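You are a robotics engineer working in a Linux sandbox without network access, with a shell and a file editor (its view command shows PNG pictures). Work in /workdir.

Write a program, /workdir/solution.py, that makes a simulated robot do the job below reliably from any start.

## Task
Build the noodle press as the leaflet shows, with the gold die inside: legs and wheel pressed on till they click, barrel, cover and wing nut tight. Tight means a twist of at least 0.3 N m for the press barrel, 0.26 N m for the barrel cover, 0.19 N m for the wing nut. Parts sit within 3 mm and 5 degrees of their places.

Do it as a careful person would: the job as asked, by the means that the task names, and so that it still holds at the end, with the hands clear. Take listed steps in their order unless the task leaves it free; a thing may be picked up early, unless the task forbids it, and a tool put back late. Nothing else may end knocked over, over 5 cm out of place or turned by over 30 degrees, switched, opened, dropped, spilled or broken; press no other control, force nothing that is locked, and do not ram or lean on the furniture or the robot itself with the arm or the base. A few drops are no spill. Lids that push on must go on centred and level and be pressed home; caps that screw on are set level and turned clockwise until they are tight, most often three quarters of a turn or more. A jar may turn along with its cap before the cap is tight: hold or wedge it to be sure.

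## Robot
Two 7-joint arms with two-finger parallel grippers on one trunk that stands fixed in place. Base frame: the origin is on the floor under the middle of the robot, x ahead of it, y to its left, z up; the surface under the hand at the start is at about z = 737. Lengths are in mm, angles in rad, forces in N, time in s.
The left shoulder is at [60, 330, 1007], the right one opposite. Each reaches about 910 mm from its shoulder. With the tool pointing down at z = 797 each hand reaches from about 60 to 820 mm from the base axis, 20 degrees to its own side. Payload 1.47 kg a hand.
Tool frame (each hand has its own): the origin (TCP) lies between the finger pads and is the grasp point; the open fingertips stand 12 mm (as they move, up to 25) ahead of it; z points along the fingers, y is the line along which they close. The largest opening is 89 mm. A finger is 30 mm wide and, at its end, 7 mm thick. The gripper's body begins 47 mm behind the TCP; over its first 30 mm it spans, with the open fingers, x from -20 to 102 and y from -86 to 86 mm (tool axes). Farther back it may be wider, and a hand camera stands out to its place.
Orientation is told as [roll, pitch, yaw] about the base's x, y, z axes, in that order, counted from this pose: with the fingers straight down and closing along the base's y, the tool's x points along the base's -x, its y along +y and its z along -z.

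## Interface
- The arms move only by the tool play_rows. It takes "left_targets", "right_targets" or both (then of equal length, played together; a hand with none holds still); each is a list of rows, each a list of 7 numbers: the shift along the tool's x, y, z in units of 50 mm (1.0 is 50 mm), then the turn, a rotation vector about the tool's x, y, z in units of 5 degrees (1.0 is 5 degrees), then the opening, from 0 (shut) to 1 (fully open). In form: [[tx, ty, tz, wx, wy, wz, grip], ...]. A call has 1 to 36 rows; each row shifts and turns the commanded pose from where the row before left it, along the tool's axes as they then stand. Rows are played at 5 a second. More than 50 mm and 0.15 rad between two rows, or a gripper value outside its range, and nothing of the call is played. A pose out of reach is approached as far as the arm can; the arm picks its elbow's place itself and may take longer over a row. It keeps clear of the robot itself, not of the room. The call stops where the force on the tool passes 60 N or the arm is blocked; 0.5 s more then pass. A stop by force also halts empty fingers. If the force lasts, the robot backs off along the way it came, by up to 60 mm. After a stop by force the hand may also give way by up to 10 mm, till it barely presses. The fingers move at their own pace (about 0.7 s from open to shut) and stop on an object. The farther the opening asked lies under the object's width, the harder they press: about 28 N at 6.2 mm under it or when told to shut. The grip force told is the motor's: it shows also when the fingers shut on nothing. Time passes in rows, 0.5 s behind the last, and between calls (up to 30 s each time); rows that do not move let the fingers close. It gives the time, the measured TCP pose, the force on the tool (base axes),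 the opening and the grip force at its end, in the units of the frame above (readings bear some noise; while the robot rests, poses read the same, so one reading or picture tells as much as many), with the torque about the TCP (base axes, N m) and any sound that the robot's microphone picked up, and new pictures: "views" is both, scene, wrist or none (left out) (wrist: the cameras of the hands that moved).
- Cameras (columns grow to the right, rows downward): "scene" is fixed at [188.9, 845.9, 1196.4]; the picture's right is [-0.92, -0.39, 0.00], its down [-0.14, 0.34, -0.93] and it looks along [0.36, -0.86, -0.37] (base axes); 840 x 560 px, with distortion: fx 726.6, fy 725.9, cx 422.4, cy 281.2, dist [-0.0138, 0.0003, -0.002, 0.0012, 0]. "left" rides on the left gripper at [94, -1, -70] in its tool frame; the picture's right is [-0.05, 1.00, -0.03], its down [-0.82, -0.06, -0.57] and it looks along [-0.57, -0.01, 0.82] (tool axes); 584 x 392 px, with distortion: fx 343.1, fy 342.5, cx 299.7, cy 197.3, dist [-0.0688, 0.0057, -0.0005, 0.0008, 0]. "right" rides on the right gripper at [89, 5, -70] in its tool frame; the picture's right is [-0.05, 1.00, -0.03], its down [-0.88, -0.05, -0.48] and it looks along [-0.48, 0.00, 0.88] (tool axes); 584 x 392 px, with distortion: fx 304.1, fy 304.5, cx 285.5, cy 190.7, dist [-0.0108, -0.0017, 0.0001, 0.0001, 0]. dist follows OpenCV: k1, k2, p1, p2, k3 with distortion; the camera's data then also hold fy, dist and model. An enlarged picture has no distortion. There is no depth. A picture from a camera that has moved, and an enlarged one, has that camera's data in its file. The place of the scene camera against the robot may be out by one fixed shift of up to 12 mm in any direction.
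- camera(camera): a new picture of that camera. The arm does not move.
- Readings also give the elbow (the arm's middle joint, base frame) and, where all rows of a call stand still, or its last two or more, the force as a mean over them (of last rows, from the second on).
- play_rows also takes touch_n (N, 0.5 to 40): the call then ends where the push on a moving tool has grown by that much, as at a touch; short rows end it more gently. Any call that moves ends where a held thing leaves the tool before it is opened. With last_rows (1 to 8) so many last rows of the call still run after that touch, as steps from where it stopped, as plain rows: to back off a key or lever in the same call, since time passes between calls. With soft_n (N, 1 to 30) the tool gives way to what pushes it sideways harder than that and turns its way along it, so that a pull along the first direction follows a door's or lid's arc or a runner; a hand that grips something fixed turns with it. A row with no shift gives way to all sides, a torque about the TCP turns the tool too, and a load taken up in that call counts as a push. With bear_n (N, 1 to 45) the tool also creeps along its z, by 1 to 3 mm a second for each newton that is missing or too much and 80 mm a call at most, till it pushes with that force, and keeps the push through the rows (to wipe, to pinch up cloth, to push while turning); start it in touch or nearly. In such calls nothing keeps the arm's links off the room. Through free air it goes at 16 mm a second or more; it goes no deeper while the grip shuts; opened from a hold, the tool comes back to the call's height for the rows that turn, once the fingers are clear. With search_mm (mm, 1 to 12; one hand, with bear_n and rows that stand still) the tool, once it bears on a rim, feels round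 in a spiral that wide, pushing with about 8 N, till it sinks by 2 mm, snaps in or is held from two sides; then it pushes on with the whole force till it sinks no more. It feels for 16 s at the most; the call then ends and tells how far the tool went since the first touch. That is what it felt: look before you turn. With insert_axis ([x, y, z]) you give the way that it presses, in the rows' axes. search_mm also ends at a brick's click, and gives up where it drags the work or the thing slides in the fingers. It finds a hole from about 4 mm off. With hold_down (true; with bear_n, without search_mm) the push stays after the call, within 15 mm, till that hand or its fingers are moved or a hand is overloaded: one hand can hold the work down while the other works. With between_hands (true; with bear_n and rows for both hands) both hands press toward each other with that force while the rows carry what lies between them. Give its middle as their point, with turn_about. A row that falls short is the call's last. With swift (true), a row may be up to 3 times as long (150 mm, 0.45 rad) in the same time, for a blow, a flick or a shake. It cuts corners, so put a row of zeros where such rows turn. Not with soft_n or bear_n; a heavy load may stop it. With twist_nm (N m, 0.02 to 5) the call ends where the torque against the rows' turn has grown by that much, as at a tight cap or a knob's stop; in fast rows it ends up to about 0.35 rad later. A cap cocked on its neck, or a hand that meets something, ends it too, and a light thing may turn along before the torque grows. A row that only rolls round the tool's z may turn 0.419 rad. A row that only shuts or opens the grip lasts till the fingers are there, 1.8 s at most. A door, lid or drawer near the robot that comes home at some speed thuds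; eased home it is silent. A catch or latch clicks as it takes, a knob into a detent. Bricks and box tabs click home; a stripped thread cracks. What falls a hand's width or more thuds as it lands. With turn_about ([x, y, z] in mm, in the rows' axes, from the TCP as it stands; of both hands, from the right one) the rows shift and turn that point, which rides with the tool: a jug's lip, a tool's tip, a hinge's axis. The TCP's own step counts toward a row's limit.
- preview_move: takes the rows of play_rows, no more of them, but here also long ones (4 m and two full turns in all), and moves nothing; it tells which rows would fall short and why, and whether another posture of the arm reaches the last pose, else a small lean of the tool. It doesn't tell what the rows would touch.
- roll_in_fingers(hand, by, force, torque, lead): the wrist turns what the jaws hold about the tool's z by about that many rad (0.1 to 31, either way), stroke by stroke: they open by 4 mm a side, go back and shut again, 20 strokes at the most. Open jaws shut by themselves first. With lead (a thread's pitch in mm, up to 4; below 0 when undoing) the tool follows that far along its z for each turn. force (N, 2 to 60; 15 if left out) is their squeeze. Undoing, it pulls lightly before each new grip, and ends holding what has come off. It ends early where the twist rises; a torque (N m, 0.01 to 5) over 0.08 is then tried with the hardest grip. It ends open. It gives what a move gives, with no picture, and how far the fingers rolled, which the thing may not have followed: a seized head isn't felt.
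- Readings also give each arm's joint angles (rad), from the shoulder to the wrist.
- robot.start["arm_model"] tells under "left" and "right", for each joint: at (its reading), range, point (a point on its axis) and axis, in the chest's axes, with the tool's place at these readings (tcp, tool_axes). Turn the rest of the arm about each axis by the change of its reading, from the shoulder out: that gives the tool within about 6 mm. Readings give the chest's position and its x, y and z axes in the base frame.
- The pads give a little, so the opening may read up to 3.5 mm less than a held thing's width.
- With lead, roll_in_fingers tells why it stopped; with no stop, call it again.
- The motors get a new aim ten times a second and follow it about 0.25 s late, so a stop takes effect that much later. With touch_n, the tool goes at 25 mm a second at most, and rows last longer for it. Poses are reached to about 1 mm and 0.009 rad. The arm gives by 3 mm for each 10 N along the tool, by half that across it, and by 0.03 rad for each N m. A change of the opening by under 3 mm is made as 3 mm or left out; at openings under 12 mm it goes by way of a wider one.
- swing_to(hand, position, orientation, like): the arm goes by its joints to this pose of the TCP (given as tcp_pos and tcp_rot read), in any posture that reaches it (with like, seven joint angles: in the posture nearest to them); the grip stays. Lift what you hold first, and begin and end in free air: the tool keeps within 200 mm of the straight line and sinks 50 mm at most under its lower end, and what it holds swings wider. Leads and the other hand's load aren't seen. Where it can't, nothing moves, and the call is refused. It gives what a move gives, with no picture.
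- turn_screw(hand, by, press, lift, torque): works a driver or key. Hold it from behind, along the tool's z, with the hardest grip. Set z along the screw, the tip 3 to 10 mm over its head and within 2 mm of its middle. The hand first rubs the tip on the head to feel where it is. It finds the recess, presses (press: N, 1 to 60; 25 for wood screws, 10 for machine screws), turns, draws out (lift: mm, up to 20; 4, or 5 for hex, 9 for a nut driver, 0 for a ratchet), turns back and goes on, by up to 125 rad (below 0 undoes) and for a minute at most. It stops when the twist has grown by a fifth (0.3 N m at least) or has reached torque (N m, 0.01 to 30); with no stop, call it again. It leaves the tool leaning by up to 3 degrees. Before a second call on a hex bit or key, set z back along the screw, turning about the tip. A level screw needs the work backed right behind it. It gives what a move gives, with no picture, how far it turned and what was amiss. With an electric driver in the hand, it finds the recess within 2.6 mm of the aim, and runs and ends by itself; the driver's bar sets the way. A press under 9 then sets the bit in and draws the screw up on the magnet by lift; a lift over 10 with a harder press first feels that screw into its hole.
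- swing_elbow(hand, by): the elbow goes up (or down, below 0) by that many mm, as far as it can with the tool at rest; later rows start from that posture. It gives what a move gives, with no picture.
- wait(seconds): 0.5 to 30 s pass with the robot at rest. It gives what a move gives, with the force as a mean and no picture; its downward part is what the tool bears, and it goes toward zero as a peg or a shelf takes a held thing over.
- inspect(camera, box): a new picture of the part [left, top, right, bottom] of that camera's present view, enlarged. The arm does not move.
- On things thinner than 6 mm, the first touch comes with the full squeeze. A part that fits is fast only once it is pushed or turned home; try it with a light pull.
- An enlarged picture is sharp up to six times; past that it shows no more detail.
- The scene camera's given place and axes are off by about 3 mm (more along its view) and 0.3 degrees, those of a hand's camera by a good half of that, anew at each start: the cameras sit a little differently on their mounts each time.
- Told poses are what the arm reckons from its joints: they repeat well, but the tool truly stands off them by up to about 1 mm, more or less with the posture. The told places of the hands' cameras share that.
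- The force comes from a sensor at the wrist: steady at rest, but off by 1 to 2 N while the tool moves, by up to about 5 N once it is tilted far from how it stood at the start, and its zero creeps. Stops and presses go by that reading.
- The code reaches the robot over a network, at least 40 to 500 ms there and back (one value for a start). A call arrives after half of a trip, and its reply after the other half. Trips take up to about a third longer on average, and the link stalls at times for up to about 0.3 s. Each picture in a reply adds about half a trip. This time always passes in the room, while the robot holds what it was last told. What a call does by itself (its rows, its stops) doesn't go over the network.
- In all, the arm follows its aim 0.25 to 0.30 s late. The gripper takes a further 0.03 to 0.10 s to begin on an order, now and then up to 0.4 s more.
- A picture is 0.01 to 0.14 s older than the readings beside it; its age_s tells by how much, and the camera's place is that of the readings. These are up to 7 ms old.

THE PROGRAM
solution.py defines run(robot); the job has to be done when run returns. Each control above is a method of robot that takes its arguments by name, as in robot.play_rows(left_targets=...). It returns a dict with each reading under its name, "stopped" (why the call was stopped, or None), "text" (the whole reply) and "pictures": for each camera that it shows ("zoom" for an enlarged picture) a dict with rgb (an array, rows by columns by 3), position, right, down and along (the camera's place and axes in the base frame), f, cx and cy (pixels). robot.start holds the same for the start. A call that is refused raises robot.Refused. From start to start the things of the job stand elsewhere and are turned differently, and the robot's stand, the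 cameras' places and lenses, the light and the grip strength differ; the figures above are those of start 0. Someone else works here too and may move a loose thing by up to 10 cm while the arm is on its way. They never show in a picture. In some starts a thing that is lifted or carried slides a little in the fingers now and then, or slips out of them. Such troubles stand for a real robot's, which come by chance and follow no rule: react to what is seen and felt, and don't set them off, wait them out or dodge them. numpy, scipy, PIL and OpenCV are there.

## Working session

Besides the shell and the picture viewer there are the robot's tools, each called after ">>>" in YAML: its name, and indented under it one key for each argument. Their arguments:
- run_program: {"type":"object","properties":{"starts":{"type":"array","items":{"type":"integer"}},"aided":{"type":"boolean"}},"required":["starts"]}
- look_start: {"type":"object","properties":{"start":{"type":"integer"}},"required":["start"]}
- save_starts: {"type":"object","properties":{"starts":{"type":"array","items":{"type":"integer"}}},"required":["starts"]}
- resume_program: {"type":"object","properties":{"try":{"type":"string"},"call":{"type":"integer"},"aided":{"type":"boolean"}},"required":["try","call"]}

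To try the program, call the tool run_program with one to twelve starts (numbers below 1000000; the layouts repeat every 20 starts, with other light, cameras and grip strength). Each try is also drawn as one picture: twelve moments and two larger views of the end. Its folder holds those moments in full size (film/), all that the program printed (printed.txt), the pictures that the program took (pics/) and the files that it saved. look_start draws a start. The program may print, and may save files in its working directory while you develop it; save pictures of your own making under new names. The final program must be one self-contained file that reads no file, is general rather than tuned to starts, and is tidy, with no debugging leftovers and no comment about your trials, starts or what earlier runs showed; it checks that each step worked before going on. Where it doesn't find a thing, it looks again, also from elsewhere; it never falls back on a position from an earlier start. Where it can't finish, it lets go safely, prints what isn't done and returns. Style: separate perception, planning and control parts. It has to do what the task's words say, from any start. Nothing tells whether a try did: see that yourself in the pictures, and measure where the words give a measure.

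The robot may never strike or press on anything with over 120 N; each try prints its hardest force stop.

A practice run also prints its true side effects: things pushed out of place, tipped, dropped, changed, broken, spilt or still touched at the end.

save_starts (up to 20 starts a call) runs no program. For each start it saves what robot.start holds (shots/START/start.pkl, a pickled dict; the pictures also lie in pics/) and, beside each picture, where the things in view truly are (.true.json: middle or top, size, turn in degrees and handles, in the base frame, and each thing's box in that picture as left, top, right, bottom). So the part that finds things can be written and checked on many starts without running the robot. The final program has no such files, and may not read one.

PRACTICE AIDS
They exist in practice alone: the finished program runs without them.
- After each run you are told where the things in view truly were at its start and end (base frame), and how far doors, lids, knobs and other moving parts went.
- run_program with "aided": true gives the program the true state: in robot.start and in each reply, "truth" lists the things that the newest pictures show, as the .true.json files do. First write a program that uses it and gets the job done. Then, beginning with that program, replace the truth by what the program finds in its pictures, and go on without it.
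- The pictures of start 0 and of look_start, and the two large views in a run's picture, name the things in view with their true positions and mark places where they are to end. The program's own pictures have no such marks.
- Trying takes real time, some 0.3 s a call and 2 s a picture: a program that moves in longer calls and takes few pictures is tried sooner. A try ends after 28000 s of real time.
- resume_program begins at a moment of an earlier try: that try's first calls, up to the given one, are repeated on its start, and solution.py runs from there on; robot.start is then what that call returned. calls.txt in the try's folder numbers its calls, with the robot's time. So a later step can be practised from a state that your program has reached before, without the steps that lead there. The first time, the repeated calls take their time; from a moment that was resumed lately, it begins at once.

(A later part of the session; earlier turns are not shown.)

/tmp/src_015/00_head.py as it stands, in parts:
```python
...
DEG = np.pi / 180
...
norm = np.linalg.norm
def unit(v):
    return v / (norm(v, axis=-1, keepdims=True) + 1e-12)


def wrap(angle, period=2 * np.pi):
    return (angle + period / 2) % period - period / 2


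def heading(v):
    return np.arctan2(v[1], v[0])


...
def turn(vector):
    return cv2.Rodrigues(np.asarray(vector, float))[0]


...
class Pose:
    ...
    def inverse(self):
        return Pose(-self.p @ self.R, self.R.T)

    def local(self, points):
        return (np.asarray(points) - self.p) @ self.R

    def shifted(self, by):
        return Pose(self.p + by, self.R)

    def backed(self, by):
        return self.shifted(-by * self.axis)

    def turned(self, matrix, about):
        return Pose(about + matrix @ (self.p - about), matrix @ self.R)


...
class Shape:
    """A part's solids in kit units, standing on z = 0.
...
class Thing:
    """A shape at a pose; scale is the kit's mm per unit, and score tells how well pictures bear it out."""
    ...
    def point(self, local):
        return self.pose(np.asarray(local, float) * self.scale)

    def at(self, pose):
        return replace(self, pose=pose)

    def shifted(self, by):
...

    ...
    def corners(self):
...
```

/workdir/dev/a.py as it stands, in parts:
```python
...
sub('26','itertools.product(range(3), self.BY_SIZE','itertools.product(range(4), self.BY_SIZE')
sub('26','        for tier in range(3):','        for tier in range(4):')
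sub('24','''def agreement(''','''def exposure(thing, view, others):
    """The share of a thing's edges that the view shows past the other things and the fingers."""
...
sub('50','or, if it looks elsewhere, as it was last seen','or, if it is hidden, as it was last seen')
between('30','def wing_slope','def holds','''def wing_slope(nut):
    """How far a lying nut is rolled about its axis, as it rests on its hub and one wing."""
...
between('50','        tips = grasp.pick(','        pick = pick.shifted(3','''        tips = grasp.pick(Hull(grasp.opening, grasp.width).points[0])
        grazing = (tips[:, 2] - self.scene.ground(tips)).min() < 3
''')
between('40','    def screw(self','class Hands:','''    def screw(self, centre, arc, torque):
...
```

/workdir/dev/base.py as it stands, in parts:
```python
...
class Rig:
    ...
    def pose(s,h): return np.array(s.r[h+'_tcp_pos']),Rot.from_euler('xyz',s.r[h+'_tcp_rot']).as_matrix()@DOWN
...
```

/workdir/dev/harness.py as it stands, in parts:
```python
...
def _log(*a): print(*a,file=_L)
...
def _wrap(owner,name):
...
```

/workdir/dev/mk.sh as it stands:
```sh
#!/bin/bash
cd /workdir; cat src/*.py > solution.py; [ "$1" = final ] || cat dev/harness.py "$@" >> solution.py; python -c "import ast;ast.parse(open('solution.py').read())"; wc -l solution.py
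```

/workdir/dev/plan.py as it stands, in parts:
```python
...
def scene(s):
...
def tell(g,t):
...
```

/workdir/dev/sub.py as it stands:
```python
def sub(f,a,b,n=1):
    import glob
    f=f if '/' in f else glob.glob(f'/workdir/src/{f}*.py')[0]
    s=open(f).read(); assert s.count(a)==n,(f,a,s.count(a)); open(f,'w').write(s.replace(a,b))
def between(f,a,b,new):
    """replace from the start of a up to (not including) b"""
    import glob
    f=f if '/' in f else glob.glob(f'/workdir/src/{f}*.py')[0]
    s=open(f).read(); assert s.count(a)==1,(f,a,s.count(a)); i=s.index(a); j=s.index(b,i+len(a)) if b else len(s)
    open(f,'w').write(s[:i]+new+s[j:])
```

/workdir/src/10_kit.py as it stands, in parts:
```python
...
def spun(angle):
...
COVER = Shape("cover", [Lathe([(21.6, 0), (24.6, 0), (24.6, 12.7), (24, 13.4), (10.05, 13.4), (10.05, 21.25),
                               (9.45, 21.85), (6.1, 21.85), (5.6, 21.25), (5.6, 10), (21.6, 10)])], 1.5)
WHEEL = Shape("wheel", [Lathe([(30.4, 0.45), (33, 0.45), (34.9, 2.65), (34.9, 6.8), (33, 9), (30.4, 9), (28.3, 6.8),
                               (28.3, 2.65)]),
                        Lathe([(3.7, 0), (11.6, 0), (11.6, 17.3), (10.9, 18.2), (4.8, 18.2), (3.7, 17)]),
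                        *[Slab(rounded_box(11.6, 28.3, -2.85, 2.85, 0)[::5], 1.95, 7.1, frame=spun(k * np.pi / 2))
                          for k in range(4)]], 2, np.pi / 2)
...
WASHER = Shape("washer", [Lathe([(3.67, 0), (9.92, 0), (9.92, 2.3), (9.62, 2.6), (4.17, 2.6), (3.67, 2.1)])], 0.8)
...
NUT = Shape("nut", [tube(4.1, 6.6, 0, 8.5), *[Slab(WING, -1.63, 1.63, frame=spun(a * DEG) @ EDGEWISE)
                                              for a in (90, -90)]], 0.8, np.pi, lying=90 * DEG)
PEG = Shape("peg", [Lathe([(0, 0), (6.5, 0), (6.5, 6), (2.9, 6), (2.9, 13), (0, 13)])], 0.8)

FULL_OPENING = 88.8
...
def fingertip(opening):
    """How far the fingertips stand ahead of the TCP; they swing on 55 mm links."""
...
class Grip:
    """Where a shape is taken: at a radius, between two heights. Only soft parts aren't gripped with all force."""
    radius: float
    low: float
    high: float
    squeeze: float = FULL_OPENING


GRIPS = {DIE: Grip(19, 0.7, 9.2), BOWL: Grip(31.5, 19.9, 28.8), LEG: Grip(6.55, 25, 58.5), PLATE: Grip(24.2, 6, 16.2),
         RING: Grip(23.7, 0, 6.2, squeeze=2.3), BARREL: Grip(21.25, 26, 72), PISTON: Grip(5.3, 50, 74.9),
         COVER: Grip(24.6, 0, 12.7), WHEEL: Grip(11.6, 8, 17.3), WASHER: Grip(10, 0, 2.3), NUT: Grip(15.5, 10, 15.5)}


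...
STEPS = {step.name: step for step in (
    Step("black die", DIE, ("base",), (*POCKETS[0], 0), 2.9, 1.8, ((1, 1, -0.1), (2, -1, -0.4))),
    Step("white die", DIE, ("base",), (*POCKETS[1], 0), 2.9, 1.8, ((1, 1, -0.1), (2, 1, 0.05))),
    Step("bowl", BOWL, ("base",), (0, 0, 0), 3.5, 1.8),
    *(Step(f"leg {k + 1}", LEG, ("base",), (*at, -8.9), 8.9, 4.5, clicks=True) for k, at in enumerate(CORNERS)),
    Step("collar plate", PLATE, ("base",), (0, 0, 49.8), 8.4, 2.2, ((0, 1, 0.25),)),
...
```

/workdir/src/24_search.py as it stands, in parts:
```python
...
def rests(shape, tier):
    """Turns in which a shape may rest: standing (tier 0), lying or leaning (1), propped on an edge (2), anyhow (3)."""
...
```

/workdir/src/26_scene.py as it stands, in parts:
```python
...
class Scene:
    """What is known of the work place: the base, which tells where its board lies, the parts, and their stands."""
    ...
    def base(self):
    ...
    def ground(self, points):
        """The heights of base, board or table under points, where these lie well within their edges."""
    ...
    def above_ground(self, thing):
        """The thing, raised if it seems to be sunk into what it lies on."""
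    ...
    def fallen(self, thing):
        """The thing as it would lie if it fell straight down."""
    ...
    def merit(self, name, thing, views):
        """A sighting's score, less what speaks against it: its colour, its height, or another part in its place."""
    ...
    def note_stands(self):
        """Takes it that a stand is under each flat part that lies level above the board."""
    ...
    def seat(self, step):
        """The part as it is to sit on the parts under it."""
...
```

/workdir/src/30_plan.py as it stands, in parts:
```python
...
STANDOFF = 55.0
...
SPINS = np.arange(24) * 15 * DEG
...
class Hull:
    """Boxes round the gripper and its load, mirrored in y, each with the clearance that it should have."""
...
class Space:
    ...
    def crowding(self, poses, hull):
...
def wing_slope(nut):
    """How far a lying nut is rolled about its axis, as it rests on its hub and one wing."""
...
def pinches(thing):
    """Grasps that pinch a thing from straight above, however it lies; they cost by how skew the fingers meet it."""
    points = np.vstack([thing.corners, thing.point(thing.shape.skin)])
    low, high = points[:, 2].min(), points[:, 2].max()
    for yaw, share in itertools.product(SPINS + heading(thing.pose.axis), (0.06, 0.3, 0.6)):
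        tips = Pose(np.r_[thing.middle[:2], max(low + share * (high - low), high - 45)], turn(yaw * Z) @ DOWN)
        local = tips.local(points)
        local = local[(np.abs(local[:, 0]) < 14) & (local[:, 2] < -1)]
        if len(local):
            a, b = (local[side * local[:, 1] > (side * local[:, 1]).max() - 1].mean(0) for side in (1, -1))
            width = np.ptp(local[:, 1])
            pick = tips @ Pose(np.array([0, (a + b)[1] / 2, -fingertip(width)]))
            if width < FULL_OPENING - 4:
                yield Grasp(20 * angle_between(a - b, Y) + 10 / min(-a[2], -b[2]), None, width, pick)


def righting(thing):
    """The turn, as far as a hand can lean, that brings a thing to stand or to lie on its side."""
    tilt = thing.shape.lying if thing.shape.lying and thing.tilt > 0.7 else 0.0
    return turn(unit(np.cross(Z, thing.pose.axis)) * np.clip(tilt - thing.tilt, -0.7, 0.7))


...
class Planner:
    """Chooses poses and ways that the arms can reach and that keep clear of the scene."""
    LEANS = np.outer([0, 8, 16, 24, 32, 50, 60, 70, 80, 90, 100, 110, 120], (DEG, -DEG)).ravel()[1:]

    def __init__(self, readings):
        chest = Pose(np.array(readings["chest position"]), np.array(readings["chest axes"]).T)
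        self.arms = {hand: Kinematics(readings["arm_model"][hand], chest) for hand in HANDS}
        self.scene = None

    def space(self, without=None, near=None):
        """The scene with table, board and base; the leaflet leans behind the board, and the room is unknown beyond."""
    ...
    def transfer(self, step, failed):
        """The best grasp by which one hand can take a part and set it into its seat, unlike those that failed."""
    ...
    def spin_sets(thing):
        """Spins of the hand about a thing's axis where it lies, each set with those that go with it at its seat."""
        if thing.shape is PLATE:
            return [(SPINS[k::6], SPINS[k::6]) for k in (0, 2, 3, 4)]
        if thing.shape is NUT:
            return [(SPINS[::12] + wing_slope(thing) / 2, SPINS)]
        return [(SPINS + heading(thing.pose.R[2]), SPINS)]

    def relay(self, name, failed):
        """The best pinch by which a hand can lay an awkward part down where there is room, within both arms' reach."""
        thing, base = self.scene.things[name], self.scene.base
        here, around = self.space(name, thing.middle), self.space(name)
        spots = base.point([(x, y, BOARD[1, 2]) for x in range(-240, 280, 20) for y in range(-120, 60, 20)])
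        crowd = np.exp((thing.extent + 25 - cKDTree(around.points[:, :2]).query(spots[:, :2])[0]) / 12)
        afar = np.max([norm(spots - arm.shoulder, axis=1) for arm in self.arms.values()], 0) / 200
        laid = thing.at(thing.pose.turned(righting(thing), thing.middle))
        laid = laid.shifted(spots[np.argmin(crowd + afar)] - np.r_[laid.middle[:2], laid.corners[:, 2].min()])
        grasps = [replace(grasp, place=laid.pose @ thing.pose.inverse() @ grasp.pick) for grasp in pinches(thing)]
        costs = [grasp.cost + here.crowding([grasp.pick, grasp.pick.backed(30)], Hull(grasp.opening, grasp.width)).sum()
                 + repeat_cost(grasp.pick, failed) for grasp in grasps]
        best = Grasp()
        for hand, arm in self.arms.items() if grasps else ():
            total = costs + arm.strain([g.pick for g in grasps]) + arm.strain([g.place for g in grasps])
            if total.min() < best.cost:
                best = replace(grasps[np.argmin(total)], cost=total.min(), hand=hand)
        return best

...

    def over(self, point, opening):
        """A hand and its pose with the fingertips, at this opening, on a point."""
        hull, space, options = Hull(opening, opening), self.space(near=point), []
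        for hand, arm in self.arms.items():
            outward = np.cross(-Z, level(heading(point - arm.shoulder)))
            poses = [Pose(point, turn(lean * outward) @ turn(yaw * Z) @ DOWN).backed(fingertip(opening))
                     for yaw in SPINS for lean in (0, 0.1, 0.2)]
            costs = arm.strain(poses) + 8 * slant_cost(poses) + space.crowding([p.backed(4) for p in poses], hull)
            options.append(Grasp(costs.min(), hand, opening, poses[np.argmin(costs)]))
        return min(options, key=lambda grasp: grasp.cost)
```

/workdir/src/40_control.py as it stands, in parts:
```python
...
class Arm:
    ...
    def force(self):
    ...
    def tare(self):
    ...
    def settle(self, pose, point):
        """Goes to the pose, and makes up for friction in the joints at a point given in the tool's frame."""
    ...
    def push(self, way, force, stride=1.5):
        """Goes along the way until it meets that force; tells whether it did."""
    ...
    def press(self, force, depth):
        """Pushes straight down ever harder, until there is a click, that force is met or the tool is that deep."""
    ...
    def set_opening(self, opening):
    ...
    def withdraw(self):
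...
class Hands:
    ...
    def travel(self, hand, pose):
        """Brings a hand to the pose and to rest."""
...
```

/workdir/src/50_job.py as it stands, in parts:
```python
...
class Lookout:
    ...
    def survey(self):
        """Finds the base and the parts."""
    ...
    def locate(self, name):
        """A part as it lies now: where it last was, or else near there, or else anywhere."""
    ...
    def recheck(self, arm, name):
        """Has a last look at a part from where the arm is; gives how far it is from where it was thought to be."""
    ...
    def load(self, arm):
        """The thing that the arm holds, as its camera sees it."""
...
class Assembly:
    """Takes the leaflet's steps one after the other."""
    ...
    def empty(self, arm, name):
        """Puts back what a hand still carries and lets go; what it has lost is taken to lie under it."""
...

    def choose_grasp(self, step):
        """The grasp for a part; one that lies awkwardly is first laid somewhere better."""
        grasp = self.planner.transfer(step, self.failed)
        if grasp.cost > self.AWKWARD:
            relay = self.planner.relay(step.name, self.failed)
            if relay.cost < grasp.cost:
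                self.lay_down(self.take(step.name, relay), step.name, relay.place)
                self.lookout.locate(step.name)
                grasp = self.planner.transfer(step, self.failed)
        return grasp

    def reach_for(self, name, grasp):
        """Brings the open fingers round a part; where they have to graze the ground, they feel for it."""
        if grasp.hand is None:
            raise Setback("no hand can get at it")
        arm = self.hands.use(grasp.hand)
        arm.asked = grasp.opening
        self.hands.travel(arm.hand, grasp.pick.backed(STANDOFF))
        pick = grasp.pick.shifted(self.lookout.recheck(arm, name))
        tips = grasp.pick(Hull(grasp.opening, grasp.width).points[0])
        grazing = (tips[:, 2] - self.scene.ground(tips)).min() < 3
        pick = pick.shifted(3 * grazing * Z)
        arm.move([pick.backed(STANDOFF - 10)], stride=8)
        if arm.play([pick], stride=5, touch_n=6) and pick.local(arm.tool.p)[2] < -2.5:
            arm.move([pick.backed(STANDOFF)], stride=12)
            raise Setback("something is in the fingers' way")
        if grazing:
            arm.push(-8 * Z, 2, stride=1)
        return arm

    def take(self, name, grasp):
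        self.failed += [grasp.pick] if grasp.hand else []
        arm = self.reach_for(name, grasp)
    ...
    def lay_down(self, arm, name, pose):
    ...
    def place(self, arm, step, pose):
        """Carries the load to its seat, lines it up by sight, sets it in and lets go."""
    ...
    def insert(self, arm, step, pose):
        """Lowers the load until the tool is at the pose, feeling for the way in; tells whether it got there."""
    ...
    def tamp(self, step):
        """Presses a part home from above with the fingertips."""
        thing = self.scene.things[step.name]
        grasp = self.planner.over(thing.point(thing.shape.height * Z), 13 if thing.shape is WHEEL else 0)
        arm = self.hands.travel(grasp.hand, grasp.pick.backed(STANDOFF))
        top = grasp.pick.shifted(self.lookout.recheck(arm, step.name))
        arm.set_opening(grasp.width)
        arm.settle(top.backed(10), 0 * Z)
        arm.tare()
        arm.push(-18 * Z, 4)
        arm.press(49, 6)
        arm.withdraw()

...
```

```bash
cd /workdir/dev && cat > /tmp/e1.py <<'EOF'
from sub import *
sub('10','''PEG = Shape(''','''TIPPED = 118.5 * DEG
PEG = Shape(''')
sub('10','''    """Where a shape is taken: at a radius, between two heights. Only soft parts aren't gripped with all force."""
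    radius: float
    low: float
    high: float
    squeeze: float = FULL_OPENING
''','''    """Where a shape is taken: at a radius, between two heights.

    Only soft parts aren't gripped with all force. Fingertips that come within graze mm of the ground go right down.
    """
    radius: float
    low: float
    high: float
    squeeze: float = FULL_OPENING
    graze: float = 3.0
''')
sub('10','''         COVER: Grip(24.6, 0, 12.7), WHEEL: Grip(11.6, 8, 17.3), WASHER: Grip(10, 0, 2.3), NUT: Grip(15.5, 10, 15.5)}''',
'''         COVER: Grip(24.6, 0, 12.7), WHEEL: Grip(11.6, 8, 17.3), WASHER: Grip(10, 0, 2.3),
         NUT: Grip(15.5, 10, 15.5, graze=6)}''')
between('30','def wing_slope','def holds','''def needs_tipping(thing):
    """Whether it is the nut on its side: one wing then lies too flat on the ground for a finger."""
    return thing.shape is NUT and abs(thing.tilt - NUT.lying) < 0.25


def tipped(nut):
    """The nut as it lies once both its wings are pressed down."""
    R = turn(heading(nut.pose.axis) * Z) @ turn(TIPPED * Y)
    return nut.at(nut.pose.turned(R @ nut.pose.R.T, nut.middle - 6 * Z))


''')
sub('30','''[(SPINS[::12] + wing_slope(thing) / 2, SPINS)]''','''[] if needs_tipping(thing) else [(SPINS[::12], SPINS)]''')
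sub('30','''10 / min(-a[2], -b[2]), None''','''50 / max(a[2], b[2]) ** 2, None''')
sub('30','def over(self, point, opening):','def over(self, point, opening, yaws=SPINS):')
sub('30','for yaw in SPINS for lean in (0, 0.1, 0.2)]','for yaw in yaws for lean in (0, 0.1, 0.2)]')
sub('30','100, 110, 120], (DEG','100, 110, 118], (DEG')
sub('26','''        for tier in range(4):
            if max(self.merit(name, thing, views) for thing in found) < 0.62:''','''        for tier, enough in enumerate((0.7, 0.7, 0.7, 0.6)):
            if max(self.merit(name, thing, views) for thing in found) < enough:''')
between('50','    def choose_grasp','    def reach_for','''    def choose_grasp(self, step):
        """The grasp for a part; one that lies awkwardly is first laid somewhere better."""
        grasp = self.planner.transfer(step, self.failed)
        if grasp.cost < self.AWKWARD:
            return grasp
        relay = self.planner.relay(step.name, self.failed)
        if relay.cost < grasp.cost:
            self.lay_down(self.take(step.name, relay), step.name, relay.place)
            self.lookout.locate(step.name)
        if needs_tipping(self.scene.things[step.name]):
            self.tip(step.name)
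        return self.planner.transfer(step, self.failed)

    def poke(self, name, grasp):
        """Brings the fingertips down on a part until they bear on it."""
        arm = self.hands.travel(grasp.hand, grasp.pick.backed(STANDOFF))
        top = grasp.pick.shifted(self.lookout.recheck(arm, name))
        arm.set_opening(grasp.width)
        arm.settle(top.backed(10), 0 * Z)
        arm.tare()
        arm.push(-18 * Z, 2, stride=1)
        return arm

    def tip(self, name):
        """Presses the wings of the lying nut down, with a fingertip on each."""
        nut = self.scene.things[name]
        grasp = self.planner.over(nut.point(25 * Z) + 3 * Z, 22, SPINS[::12] + heading(nut.pose.axis))
        self.poke(name, grasp).withdraw()
        self.scene.things[name] = tipped(nut)
        self.lookout.locate(name)

''')
sub('50','.min() < 3\n','.min() < GRIPS[STEPS[name].shape].graze\n')
between('50','        grasp = self.planner.over(thing.point(thing.shape.height','        arm.press(49','''        grasp = self.planner.over(thing.point(thing.shape.height * Z), 13 if thing.shape is WHEEL else 0)
        arm = self.poke(step.name, grasp)
''')
EOF
python /tmp/e1.py 2>&1 || PYTHONPATH=. python /tmp/e1.py
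cat > ex1.py <<'EOF'
_seat=Scene.seat
Scene.seat=lambda self,step: Thing(NUT,self.base.pose.shifted(200*Z),self.base.scale) if step.shape is NUT else _seat(self,step)
@_wrap(Planner,'relay')
def _(old,self,n,*a): g=old(self,n,*a); print('relay c%.0f w%.0f'%(g.cost,g.width),end=' '); _S['setbacks'].pop(); return g
def _build(self):
    self.lookout.survey(); st=STEPS['wing nut']; n=_S['step']=st.name
    for k in range(4):
        _log('== trial',k)
        try:
            self.lookout.locate(n); print('t%.0f'%(self.scene.things[n].tilt/DEG),end=' ')
            g=self.choose_grasp(st); print('t%.0f c%.0f'%(self.scene.things[n].tilt/DEG,g.cost),end=' ')
            arm=self.take(n,g); h=self.lookout.load(arm); print('w',arm.opening,'skew %.0f'%(np.arcsin(arm.load.pose.R[1,0])/DEG),end=' | ')
            self.lay_down(arm,n,self.taken_at.turned(turn(unit(np.cross(Z,h.pose.axis))*-.55*(h.tilt>1)),self.taken_at(20*Z)))
        except Setback as e:
            print('FAIL',str(e)[:22],end=' | ')
            for arm in self.hands.arms.values(): self.empty(arm,n)
Assembly.build=_build
EOF
cd ..; dev/mk.sh dev/ex1.py; python dev/lint.py; cat dev/plan.py
```

```text
Traceback (most recent call last):
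  File "/tmp/e1.py", line 1, in <module>
    from sub import *
ModuleNotFoundError: No module named 'sub'
2126 solution.py
undefined set()
unused ['__call__', '__matmul__']
long [(1158, 121), (1361, 122)]
attrs {'prod', 'sum', 'tolist', 'get', 'as_matrix', 'transpose', 'from_matrix', 'from_euler', 'items', 'as_rotvec', 'values', 'ravel', 'append', 'suppress', 'pop', 'Refused', 'min', 'any', 'argmax', 'T', 'reshape', 'astype', 'as_euler', 'all', 'update', 'query', 'from_rotvec', 'join', 'max', 'mean', 'remove'}
from lib import *
SC=pickle.load(open('dev/scales.pkl','rb')); TT=pickle.load(open('dev/truths.pkl','rb'))
def scene(s):
    f=f'dev/scenefix{s}.pkl'
    if os.path.exists(f):
        sc=Scene(None); sc.things={n:unpack(e) for n,e in pickle.load(open(f,'rb')).items()}; sc.stands=[sc.things.pop(n) for n in list(sc.things) if 'peg' in n]; return sc
    E=pickle.load(open(f'dev/scene{s}.pkl','rb')); T=TT[s]
    b=rescaled(unpack(E['base']),SC[s]); floor=[t for t in T if t['name']=='press piston'][0]['foot_top_z'][0]
    sc=Scene(b.shifted(Z*(floor+11.7*SC[s]-b.pose.p[2])))
    V,_=surveyviews(s); legs=[t for t in T if 'leg' in t['name']]
    for n,st in STEPS.items():
        t=rescaled(unpack(E.get(n) or E['?'+n]),SC[s]); k=legs.pop() if 'leg' in n else nearest_truth(n,t,T)[0]; t=t.shifted(k['centre']-t.middle)
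        if k['tilt']==0: t=t.upright()
        if k['name'] in V: t=sc.recognise(n,t,V[k['name']]) or t
        sc.things[n]=t
    if 'wing nut' in V: sc.note_peg(t,V['wing nut'])
    pickle.dump({n:(t.shape.name,t.pose.p,t.pose.R,t.scale,t.score) for n,t in [*sc.things.items(),*[('peg',p) for p in sc.stands]]},open(f,'wb')); return sc
def tell(g,t):
    if not g.hand: return 'NONE'
    h=t.pose.inverse()@g.pick; q=g.pick.local(t.point(Z*(GRIPS[t.shape].low+GRIPS[t.shape].high)/2))
    return '%s%.0f L%.0f x%.0f b%.0f'%(g.hand[0],g.cost,np.arctan2(h.R[2,0],-h.R[2,2])/DEG,q[0],fingertip(g.width)-q[2])+(' arc%.0f'%(g.arc/DEG) if g.arc else '')
if __name__=='__main__':
  for s in map(int,sys.argv[1:]):
   try:
    sc=scene(s); sc.note_stands(); P=Planner(pickle.load(open(f'shots/{s}/start.pkl','rb'))); P.scene=sc; t0=time.time(); out=[]
    for n,st in STEPS.items():
        sc.things[n]=t=sc.above_ground(sc.things[n]); g=P.transfer(st,[]); (g.cost>7.5 or t.tilt>.15) and out.append(n+' t%.0f '%(t.tilt/DEG)+tell(g,t))
        if g.cost>16: g=P.relay(n,[]); out.append('RELAY %s %.0f w%.0f'%(g.hand,g.cost,g.width))
        sc.things[n]=t=sc.seat(st)
        if st.twist:
            g,b=P.team(st); g.cost>4.5 and out.append('T '+tell(g,t)); sc.things[n]=t.shifted(-7*Z)
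            if b: out.append('B '+tell(b,t)[:8]+(' h%.0f'%(heading(b.pick.axis)/DEG) if b.hand else ''))
    print(s,round(time.time()-t0),'; '.join(out).replace(' L0','').replace(' L-0','').replace(' x0','').replace(' x-0','').replace(' t0',''),flush=True)
   except Exception: import traceback; print(s,traceback.format_exc()[-400:])
```

```bash
cd /workdir && export OMP_NUM_THREADS=1 OPENBLAS_NUM_THREADS=1; head -12 dev/lib.py | cut -c1-200; cat > dev/plannut.py <<'EOF'
from plan import *
for s in map(int,sys.argv[1:]):
    sc=scene(s); sc.note_stands(); P=Planner(pickle.load(open(f'shots/{s}/start.pkl','rb'))); P.scene=sc; n='wing nut'
    for k,st in STEPS.items():
        if k!=n: sc.things[k]=sc.seat(st).shifted(-7*Z*bool(st.twist))
    t=sc.things[n]; out=['t%.0f'%(t.tilt/DEG)]
    if needs_tipping(t):
        r=wrap(heading(t.pose.R[2]),np.pi); out.append('r%.0f'%(r/DEG))
        if abs(r)<.2: t=t.at(t.pose@spun(r-17*DEG))
    sc.things[n]=t=sc.above_ground(t); g=P.transfer(st,[]); out.append(tell(g,t))
    if g.cost>20:
        g=P.relay(n,[]); out.append('RELAY %s %.0f w%.0f'%(g.hand,g.cost,g.width))
        if g.hand:
            tp=g.pick(Z*fingertip(g.width)); out.append('tips %.1f'%(tp[2]-sc.ground([tp])[0]))
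            t=t.at(g.place@g.pick.inverse()@t.pose); out.append(str(np.round(sc.base.pose.local(t.middle)[:2]/t.scale)))
        if needs_tipping(t): out.append('tip c%.1f'%P.over(t.point(25*Z)+3*Z,22,SPINS[::12]+heading(t.pose.axis)).cost if sc.things.__setitem__(n,t) is None else ''); t=tipped(t); out.append('low %.1f'%(t.corners[:,2]-sc.ground(t.corners)).min())
        sc.things[n]=t=sc.fallen(t); out.append(tell(P.transfer(st,[]),t))
    print(s,*out,flush=True)
EOF
(python dev/plannut.py 0 1 2 4 5 6 7 8 9 & python dev/plannut.py 10 11 12 13 14 15 16 18 19; wait) 2>&1 | sort -n
```

```text
import glob,pickle,sys,time,json,os
sys.path.insert(0,'/workdir/dev')
from mont import mont
from truths import truth
for _f in sorted(glob.glob('/workdir/src/*.py')): exec(compile(open(_f).read(),_f,'exec'))
np.set_printoptions(precision=2,suppress=True,linewidth=170)
def campose(p):
    u,_,v=np.linalg.svd(np.c_[p['right'],p['down'],p['along']]); return Pose(np.array(p['position'],float),u@v)
def draw(view,things,others=(),k=1,crop=None,shift=False):
    im=cv2.resize(view.rgb,None,fx=k,fy=k,interpolation=cv2.INTER_CUBIC)
    for t in things:
        P,T=t.edges(view.camera.p,[*[o for o in others if o is not t],*view.fingers])
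0 t90 r17 NONE RELAY left 7 w20 tips 0.9 [  20. -120.] tip c5.1 low 0.0 r17 L118 x-8 b2
1 t90 r1 NONE RELAY right 5 w19 tips 3.0 [-180. -120.] tip c4.9 low -0.0 l17 L118 x-8 b2
2 t90 r1 NONE RELAY left 11 w16 tips 9.4 [ -40. -120.] tip c7.6 low 0.0 l19 L118 x-8 b2
4 t118 l15 L90 x8 b2
5 t88 r-18 NONE RELAY left 20 w16 tips 9.5 [  20. -120.] tip c5.3 low 0.0 l17 L118 x-8 b2
6 t89 r17 NONE RELAY right 5 w19 tips 1.6 [-120. -120.] tip c4.4 low 0.0 l17 L118 x-8 b2
7 t88 r1 NONE RELAY right 4 w20 tips 2.5 [   0. -120.] tip c6.9 low 0.0 l18 L118 x-8 b2
8 t91 r-1 NONE RELAY right 11 w15 tips 9.2 [-100. -120.] tip c4.7 low -0.0 r17 L118 x-8 b2
9 t91 r1 NONE RELAY left 7 w21 tips 1.3 [-140. -120.] tip c6.8 low 0.1 l17 L100 x8 b2
10 t89 r0 NONE RELAY left 4 w20 tips 1.4 [ -60. -120.] tip c7.4 low 0.1 r21 L118 x-8 b2
11 t0 l4 L0 x-0 b3
12 t91 r-0 NONE RELAY left 7 w20 tips 1.2 [-120. -120.] tip c6.3 low 0.1 r17 L100 x8 b2
13 t89 r-0 NONE RELAY left 6 w20 tips 11.1 [ -80. -120.] tip c6.3 low 0.0 l18 L118 x-8 b2
14 t89 r1 NONE RELAY left 11 w30 tips 1.3 [  40. -120.] tip c5.0 low 0.0 l17 L118 x-8 b2
15 t70 l13 L80 x-8 b2
16 t90 r-2 NONE RELAY left 6 w20 tips 0.9 [-120. -120.] tip c5.9 low 0.1 r16 L100 x8 b2
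18 t1 l0 L-0 x0 b6
19 t90 r2 NONE RELAY left 7 w20 tips 10.7 [ -80. -120.] tip c6.3 low 0.0 l18 L118 x-8 b2
```

```bash
cd /workdir && export OMP_NUM_THREADS=1 OPENBLAS_NUM_THREADS=1; cat > /tmp/p.py <<'EOF'
import sys; sys.path.insert(0,'dev')
from plan import *
for s in map(int,sys.argv[1:]):
    sc=scene(s); sc.note_stands(); P=Planner(pickle.load(open(f'shots/{s}/start.pkl','rb'))); P.scene=sc; n='wing nut'
    for k,st in STEPS.items():
        if k!=n: sc.things[k]=sc.seat(st).shifted(-7*Z*bool(st.twist))
    t=sc.things[n]; r=wrap(heading(t.pose.R[2]),np.pi)
    if abs(r)<.2: t=t.at(t.pose@spun(r-17*DEG))
    t=sc.things[n]=sc.above_ground(t); here=P.space(n,t.middle)
    print(s,'roll %.0f'%(wrap(heading(t.pose.R[2]),np.pi)/DEG),[(p.shape.name,np.round(turn(-heading(t.pose.axis)*Z)@(p.middle-t.middle))) for p in sc.stands if norm(p.middle-t.middle)<45],np.round(sc.base.pose.local(t.middle)/t.scale))
    L=[(g.cost,here.crowding([g.pick,g.pick.backed(30)],Hull(g.opening,g.width)).sum(),g.width,wrap(heading(g.pick.R[:,1])-heading(t.pose.axis),np.pi)/DEG,g.pick(Z*fingertip(g.width))[2]-t.corners[:,2].min()) for g in pinches(t)]
    L=sorted(L,key=lambda l:l[0]+l[1]); print('  ',' | '.join('%.1f+%.1f w%.0f y%.0f h%.0f'%l for l in L[:10:2]+[l for l in L if abs(l[3])<1][::2]))
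EOF
python /tmp/p.py 2 8 14 13 6 5
```

```text
2 roll 17 [('peg', array([-12.,  16.,  -6.]))] [168. -51.  -5.]
   9.9+0.0 w16 y30 h9 | 7.5+3.0 w31 y45 h1 | 7.8+3.0 w34 y75 h1 | 9.7+3.0 w33 y60 h1 | 9.7+3.1 w33 y60 h1 | 6.0+9.5 w20 y0 h5 | 15.0+2.7 w20 y0 h9 | 1.8+24.0 w20 y0 h1
8 roll 17 [('peg', array([-21.,  19.,  -3.]))] [159. -16.  -5.]
   9.8+0.0 w15 y30 h9 | 8.3+2.5 w29 y45 h1 | 9.1+2.6 w32 y75 h1 | 10.9+2.5 w28 y30 h1 | 11.1+2.5 w31 y60 h1 | 3.8+11.4 w19 y-0 h1 | 11.2+7.2 w19 y-0 h4 | 15.4+3.8 w19 y-0 h9
14 roll 17 [('peg', array([-31.,   7.,  -6.])), ('stand', array([ 25., -15.,  -5.]))] [183. -37.  -5.]
   7.3+2.3 w30 y45 h1 | 7.8+2.3 w33 y75 h1 | 7.5+2.8 w34 y-90 h1 | 10.1+0.6 w15 y30 h9 | 9.7+2.3 w31 y60 h1 | 16.0+0.8 w19 y0 h9 | 7.4+30.8 w19 y0 h4 | 1.6+108.5 w19 y0 h1
13 roll 17 [] [  76. -155.   -5.]
   1.7+2.1 w20 y0 h1 | 6.1+0.1 w20 y0 h5 | 7.0+0.1 w30 y-45 h5 | 6.0+2.1 w30 y-45 h1 | 9.1+0.1 w28 y-30 h5 | 1.7+2.1 w20 y0 h1 | 6.1+0.1 w20 y0 h5 | 15.0+0.0 w20 y0 h9
6 roll 17 [('peg', array([40., -3., -7.]))] [142.  -9.  -4.]
   1.7+1.9 w19 y0 h1 | 7.0+0.1 w29 y-45 h4 | 5.9+1.9 w29 y-45 h1 | 6.8+2.0 w29 y45 h1 | 9.2+0.4 w28 y-30 h4 | 1.7+1.9 w19 y0 h1 | 7.4+0.1 w19 y0 h4 | 15.9+0.0 w19 y0 h9
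5 roll -18 [] [  48. -167.  -13.]
   9.4+9.5 w16 y-30 h9 | 13.9+9.5 w30 y45 h9 | 14.9+9.5 w18 y-15 h9 | 15.0+9.5 w30 y60 h9 | 15.3+9.5 w20 y0 h9 | 15.3+9.5 w20 y0 h9 | 5.0+59.3 w20 y0 h5 | 1.3+424.4 w21 y0 h1
```

```bash
cd /workdir/dev && cat > /tmp/e2.py <<'EOF'
from sub import *
sub('30','''    """The turn, as far as a hand can lean, that brings a thing to stand or to lie on its side."""
    tilt = thing.shape.lying if thing.shape.lying and thing.tilt > 0.7 else 0.0
''','''    """The turn, as far as a hand can lean, that brings a thing to the nearest tilt at which it rests."""
    tilt = min((0, thing.shape.lying or 0, TIPPED * (thing.shape is NUT)), key=lambda rest: abs(rest - thing.tilt))
''')
sub('30','range(-120, 60, 20)','range(-100, 60, 20)')
EOF
PYTHONPATH=. python /tmp/e2.py; cd ..; dev/mk.sh dev/ex1.py
```

```text
2126 solution.py
```

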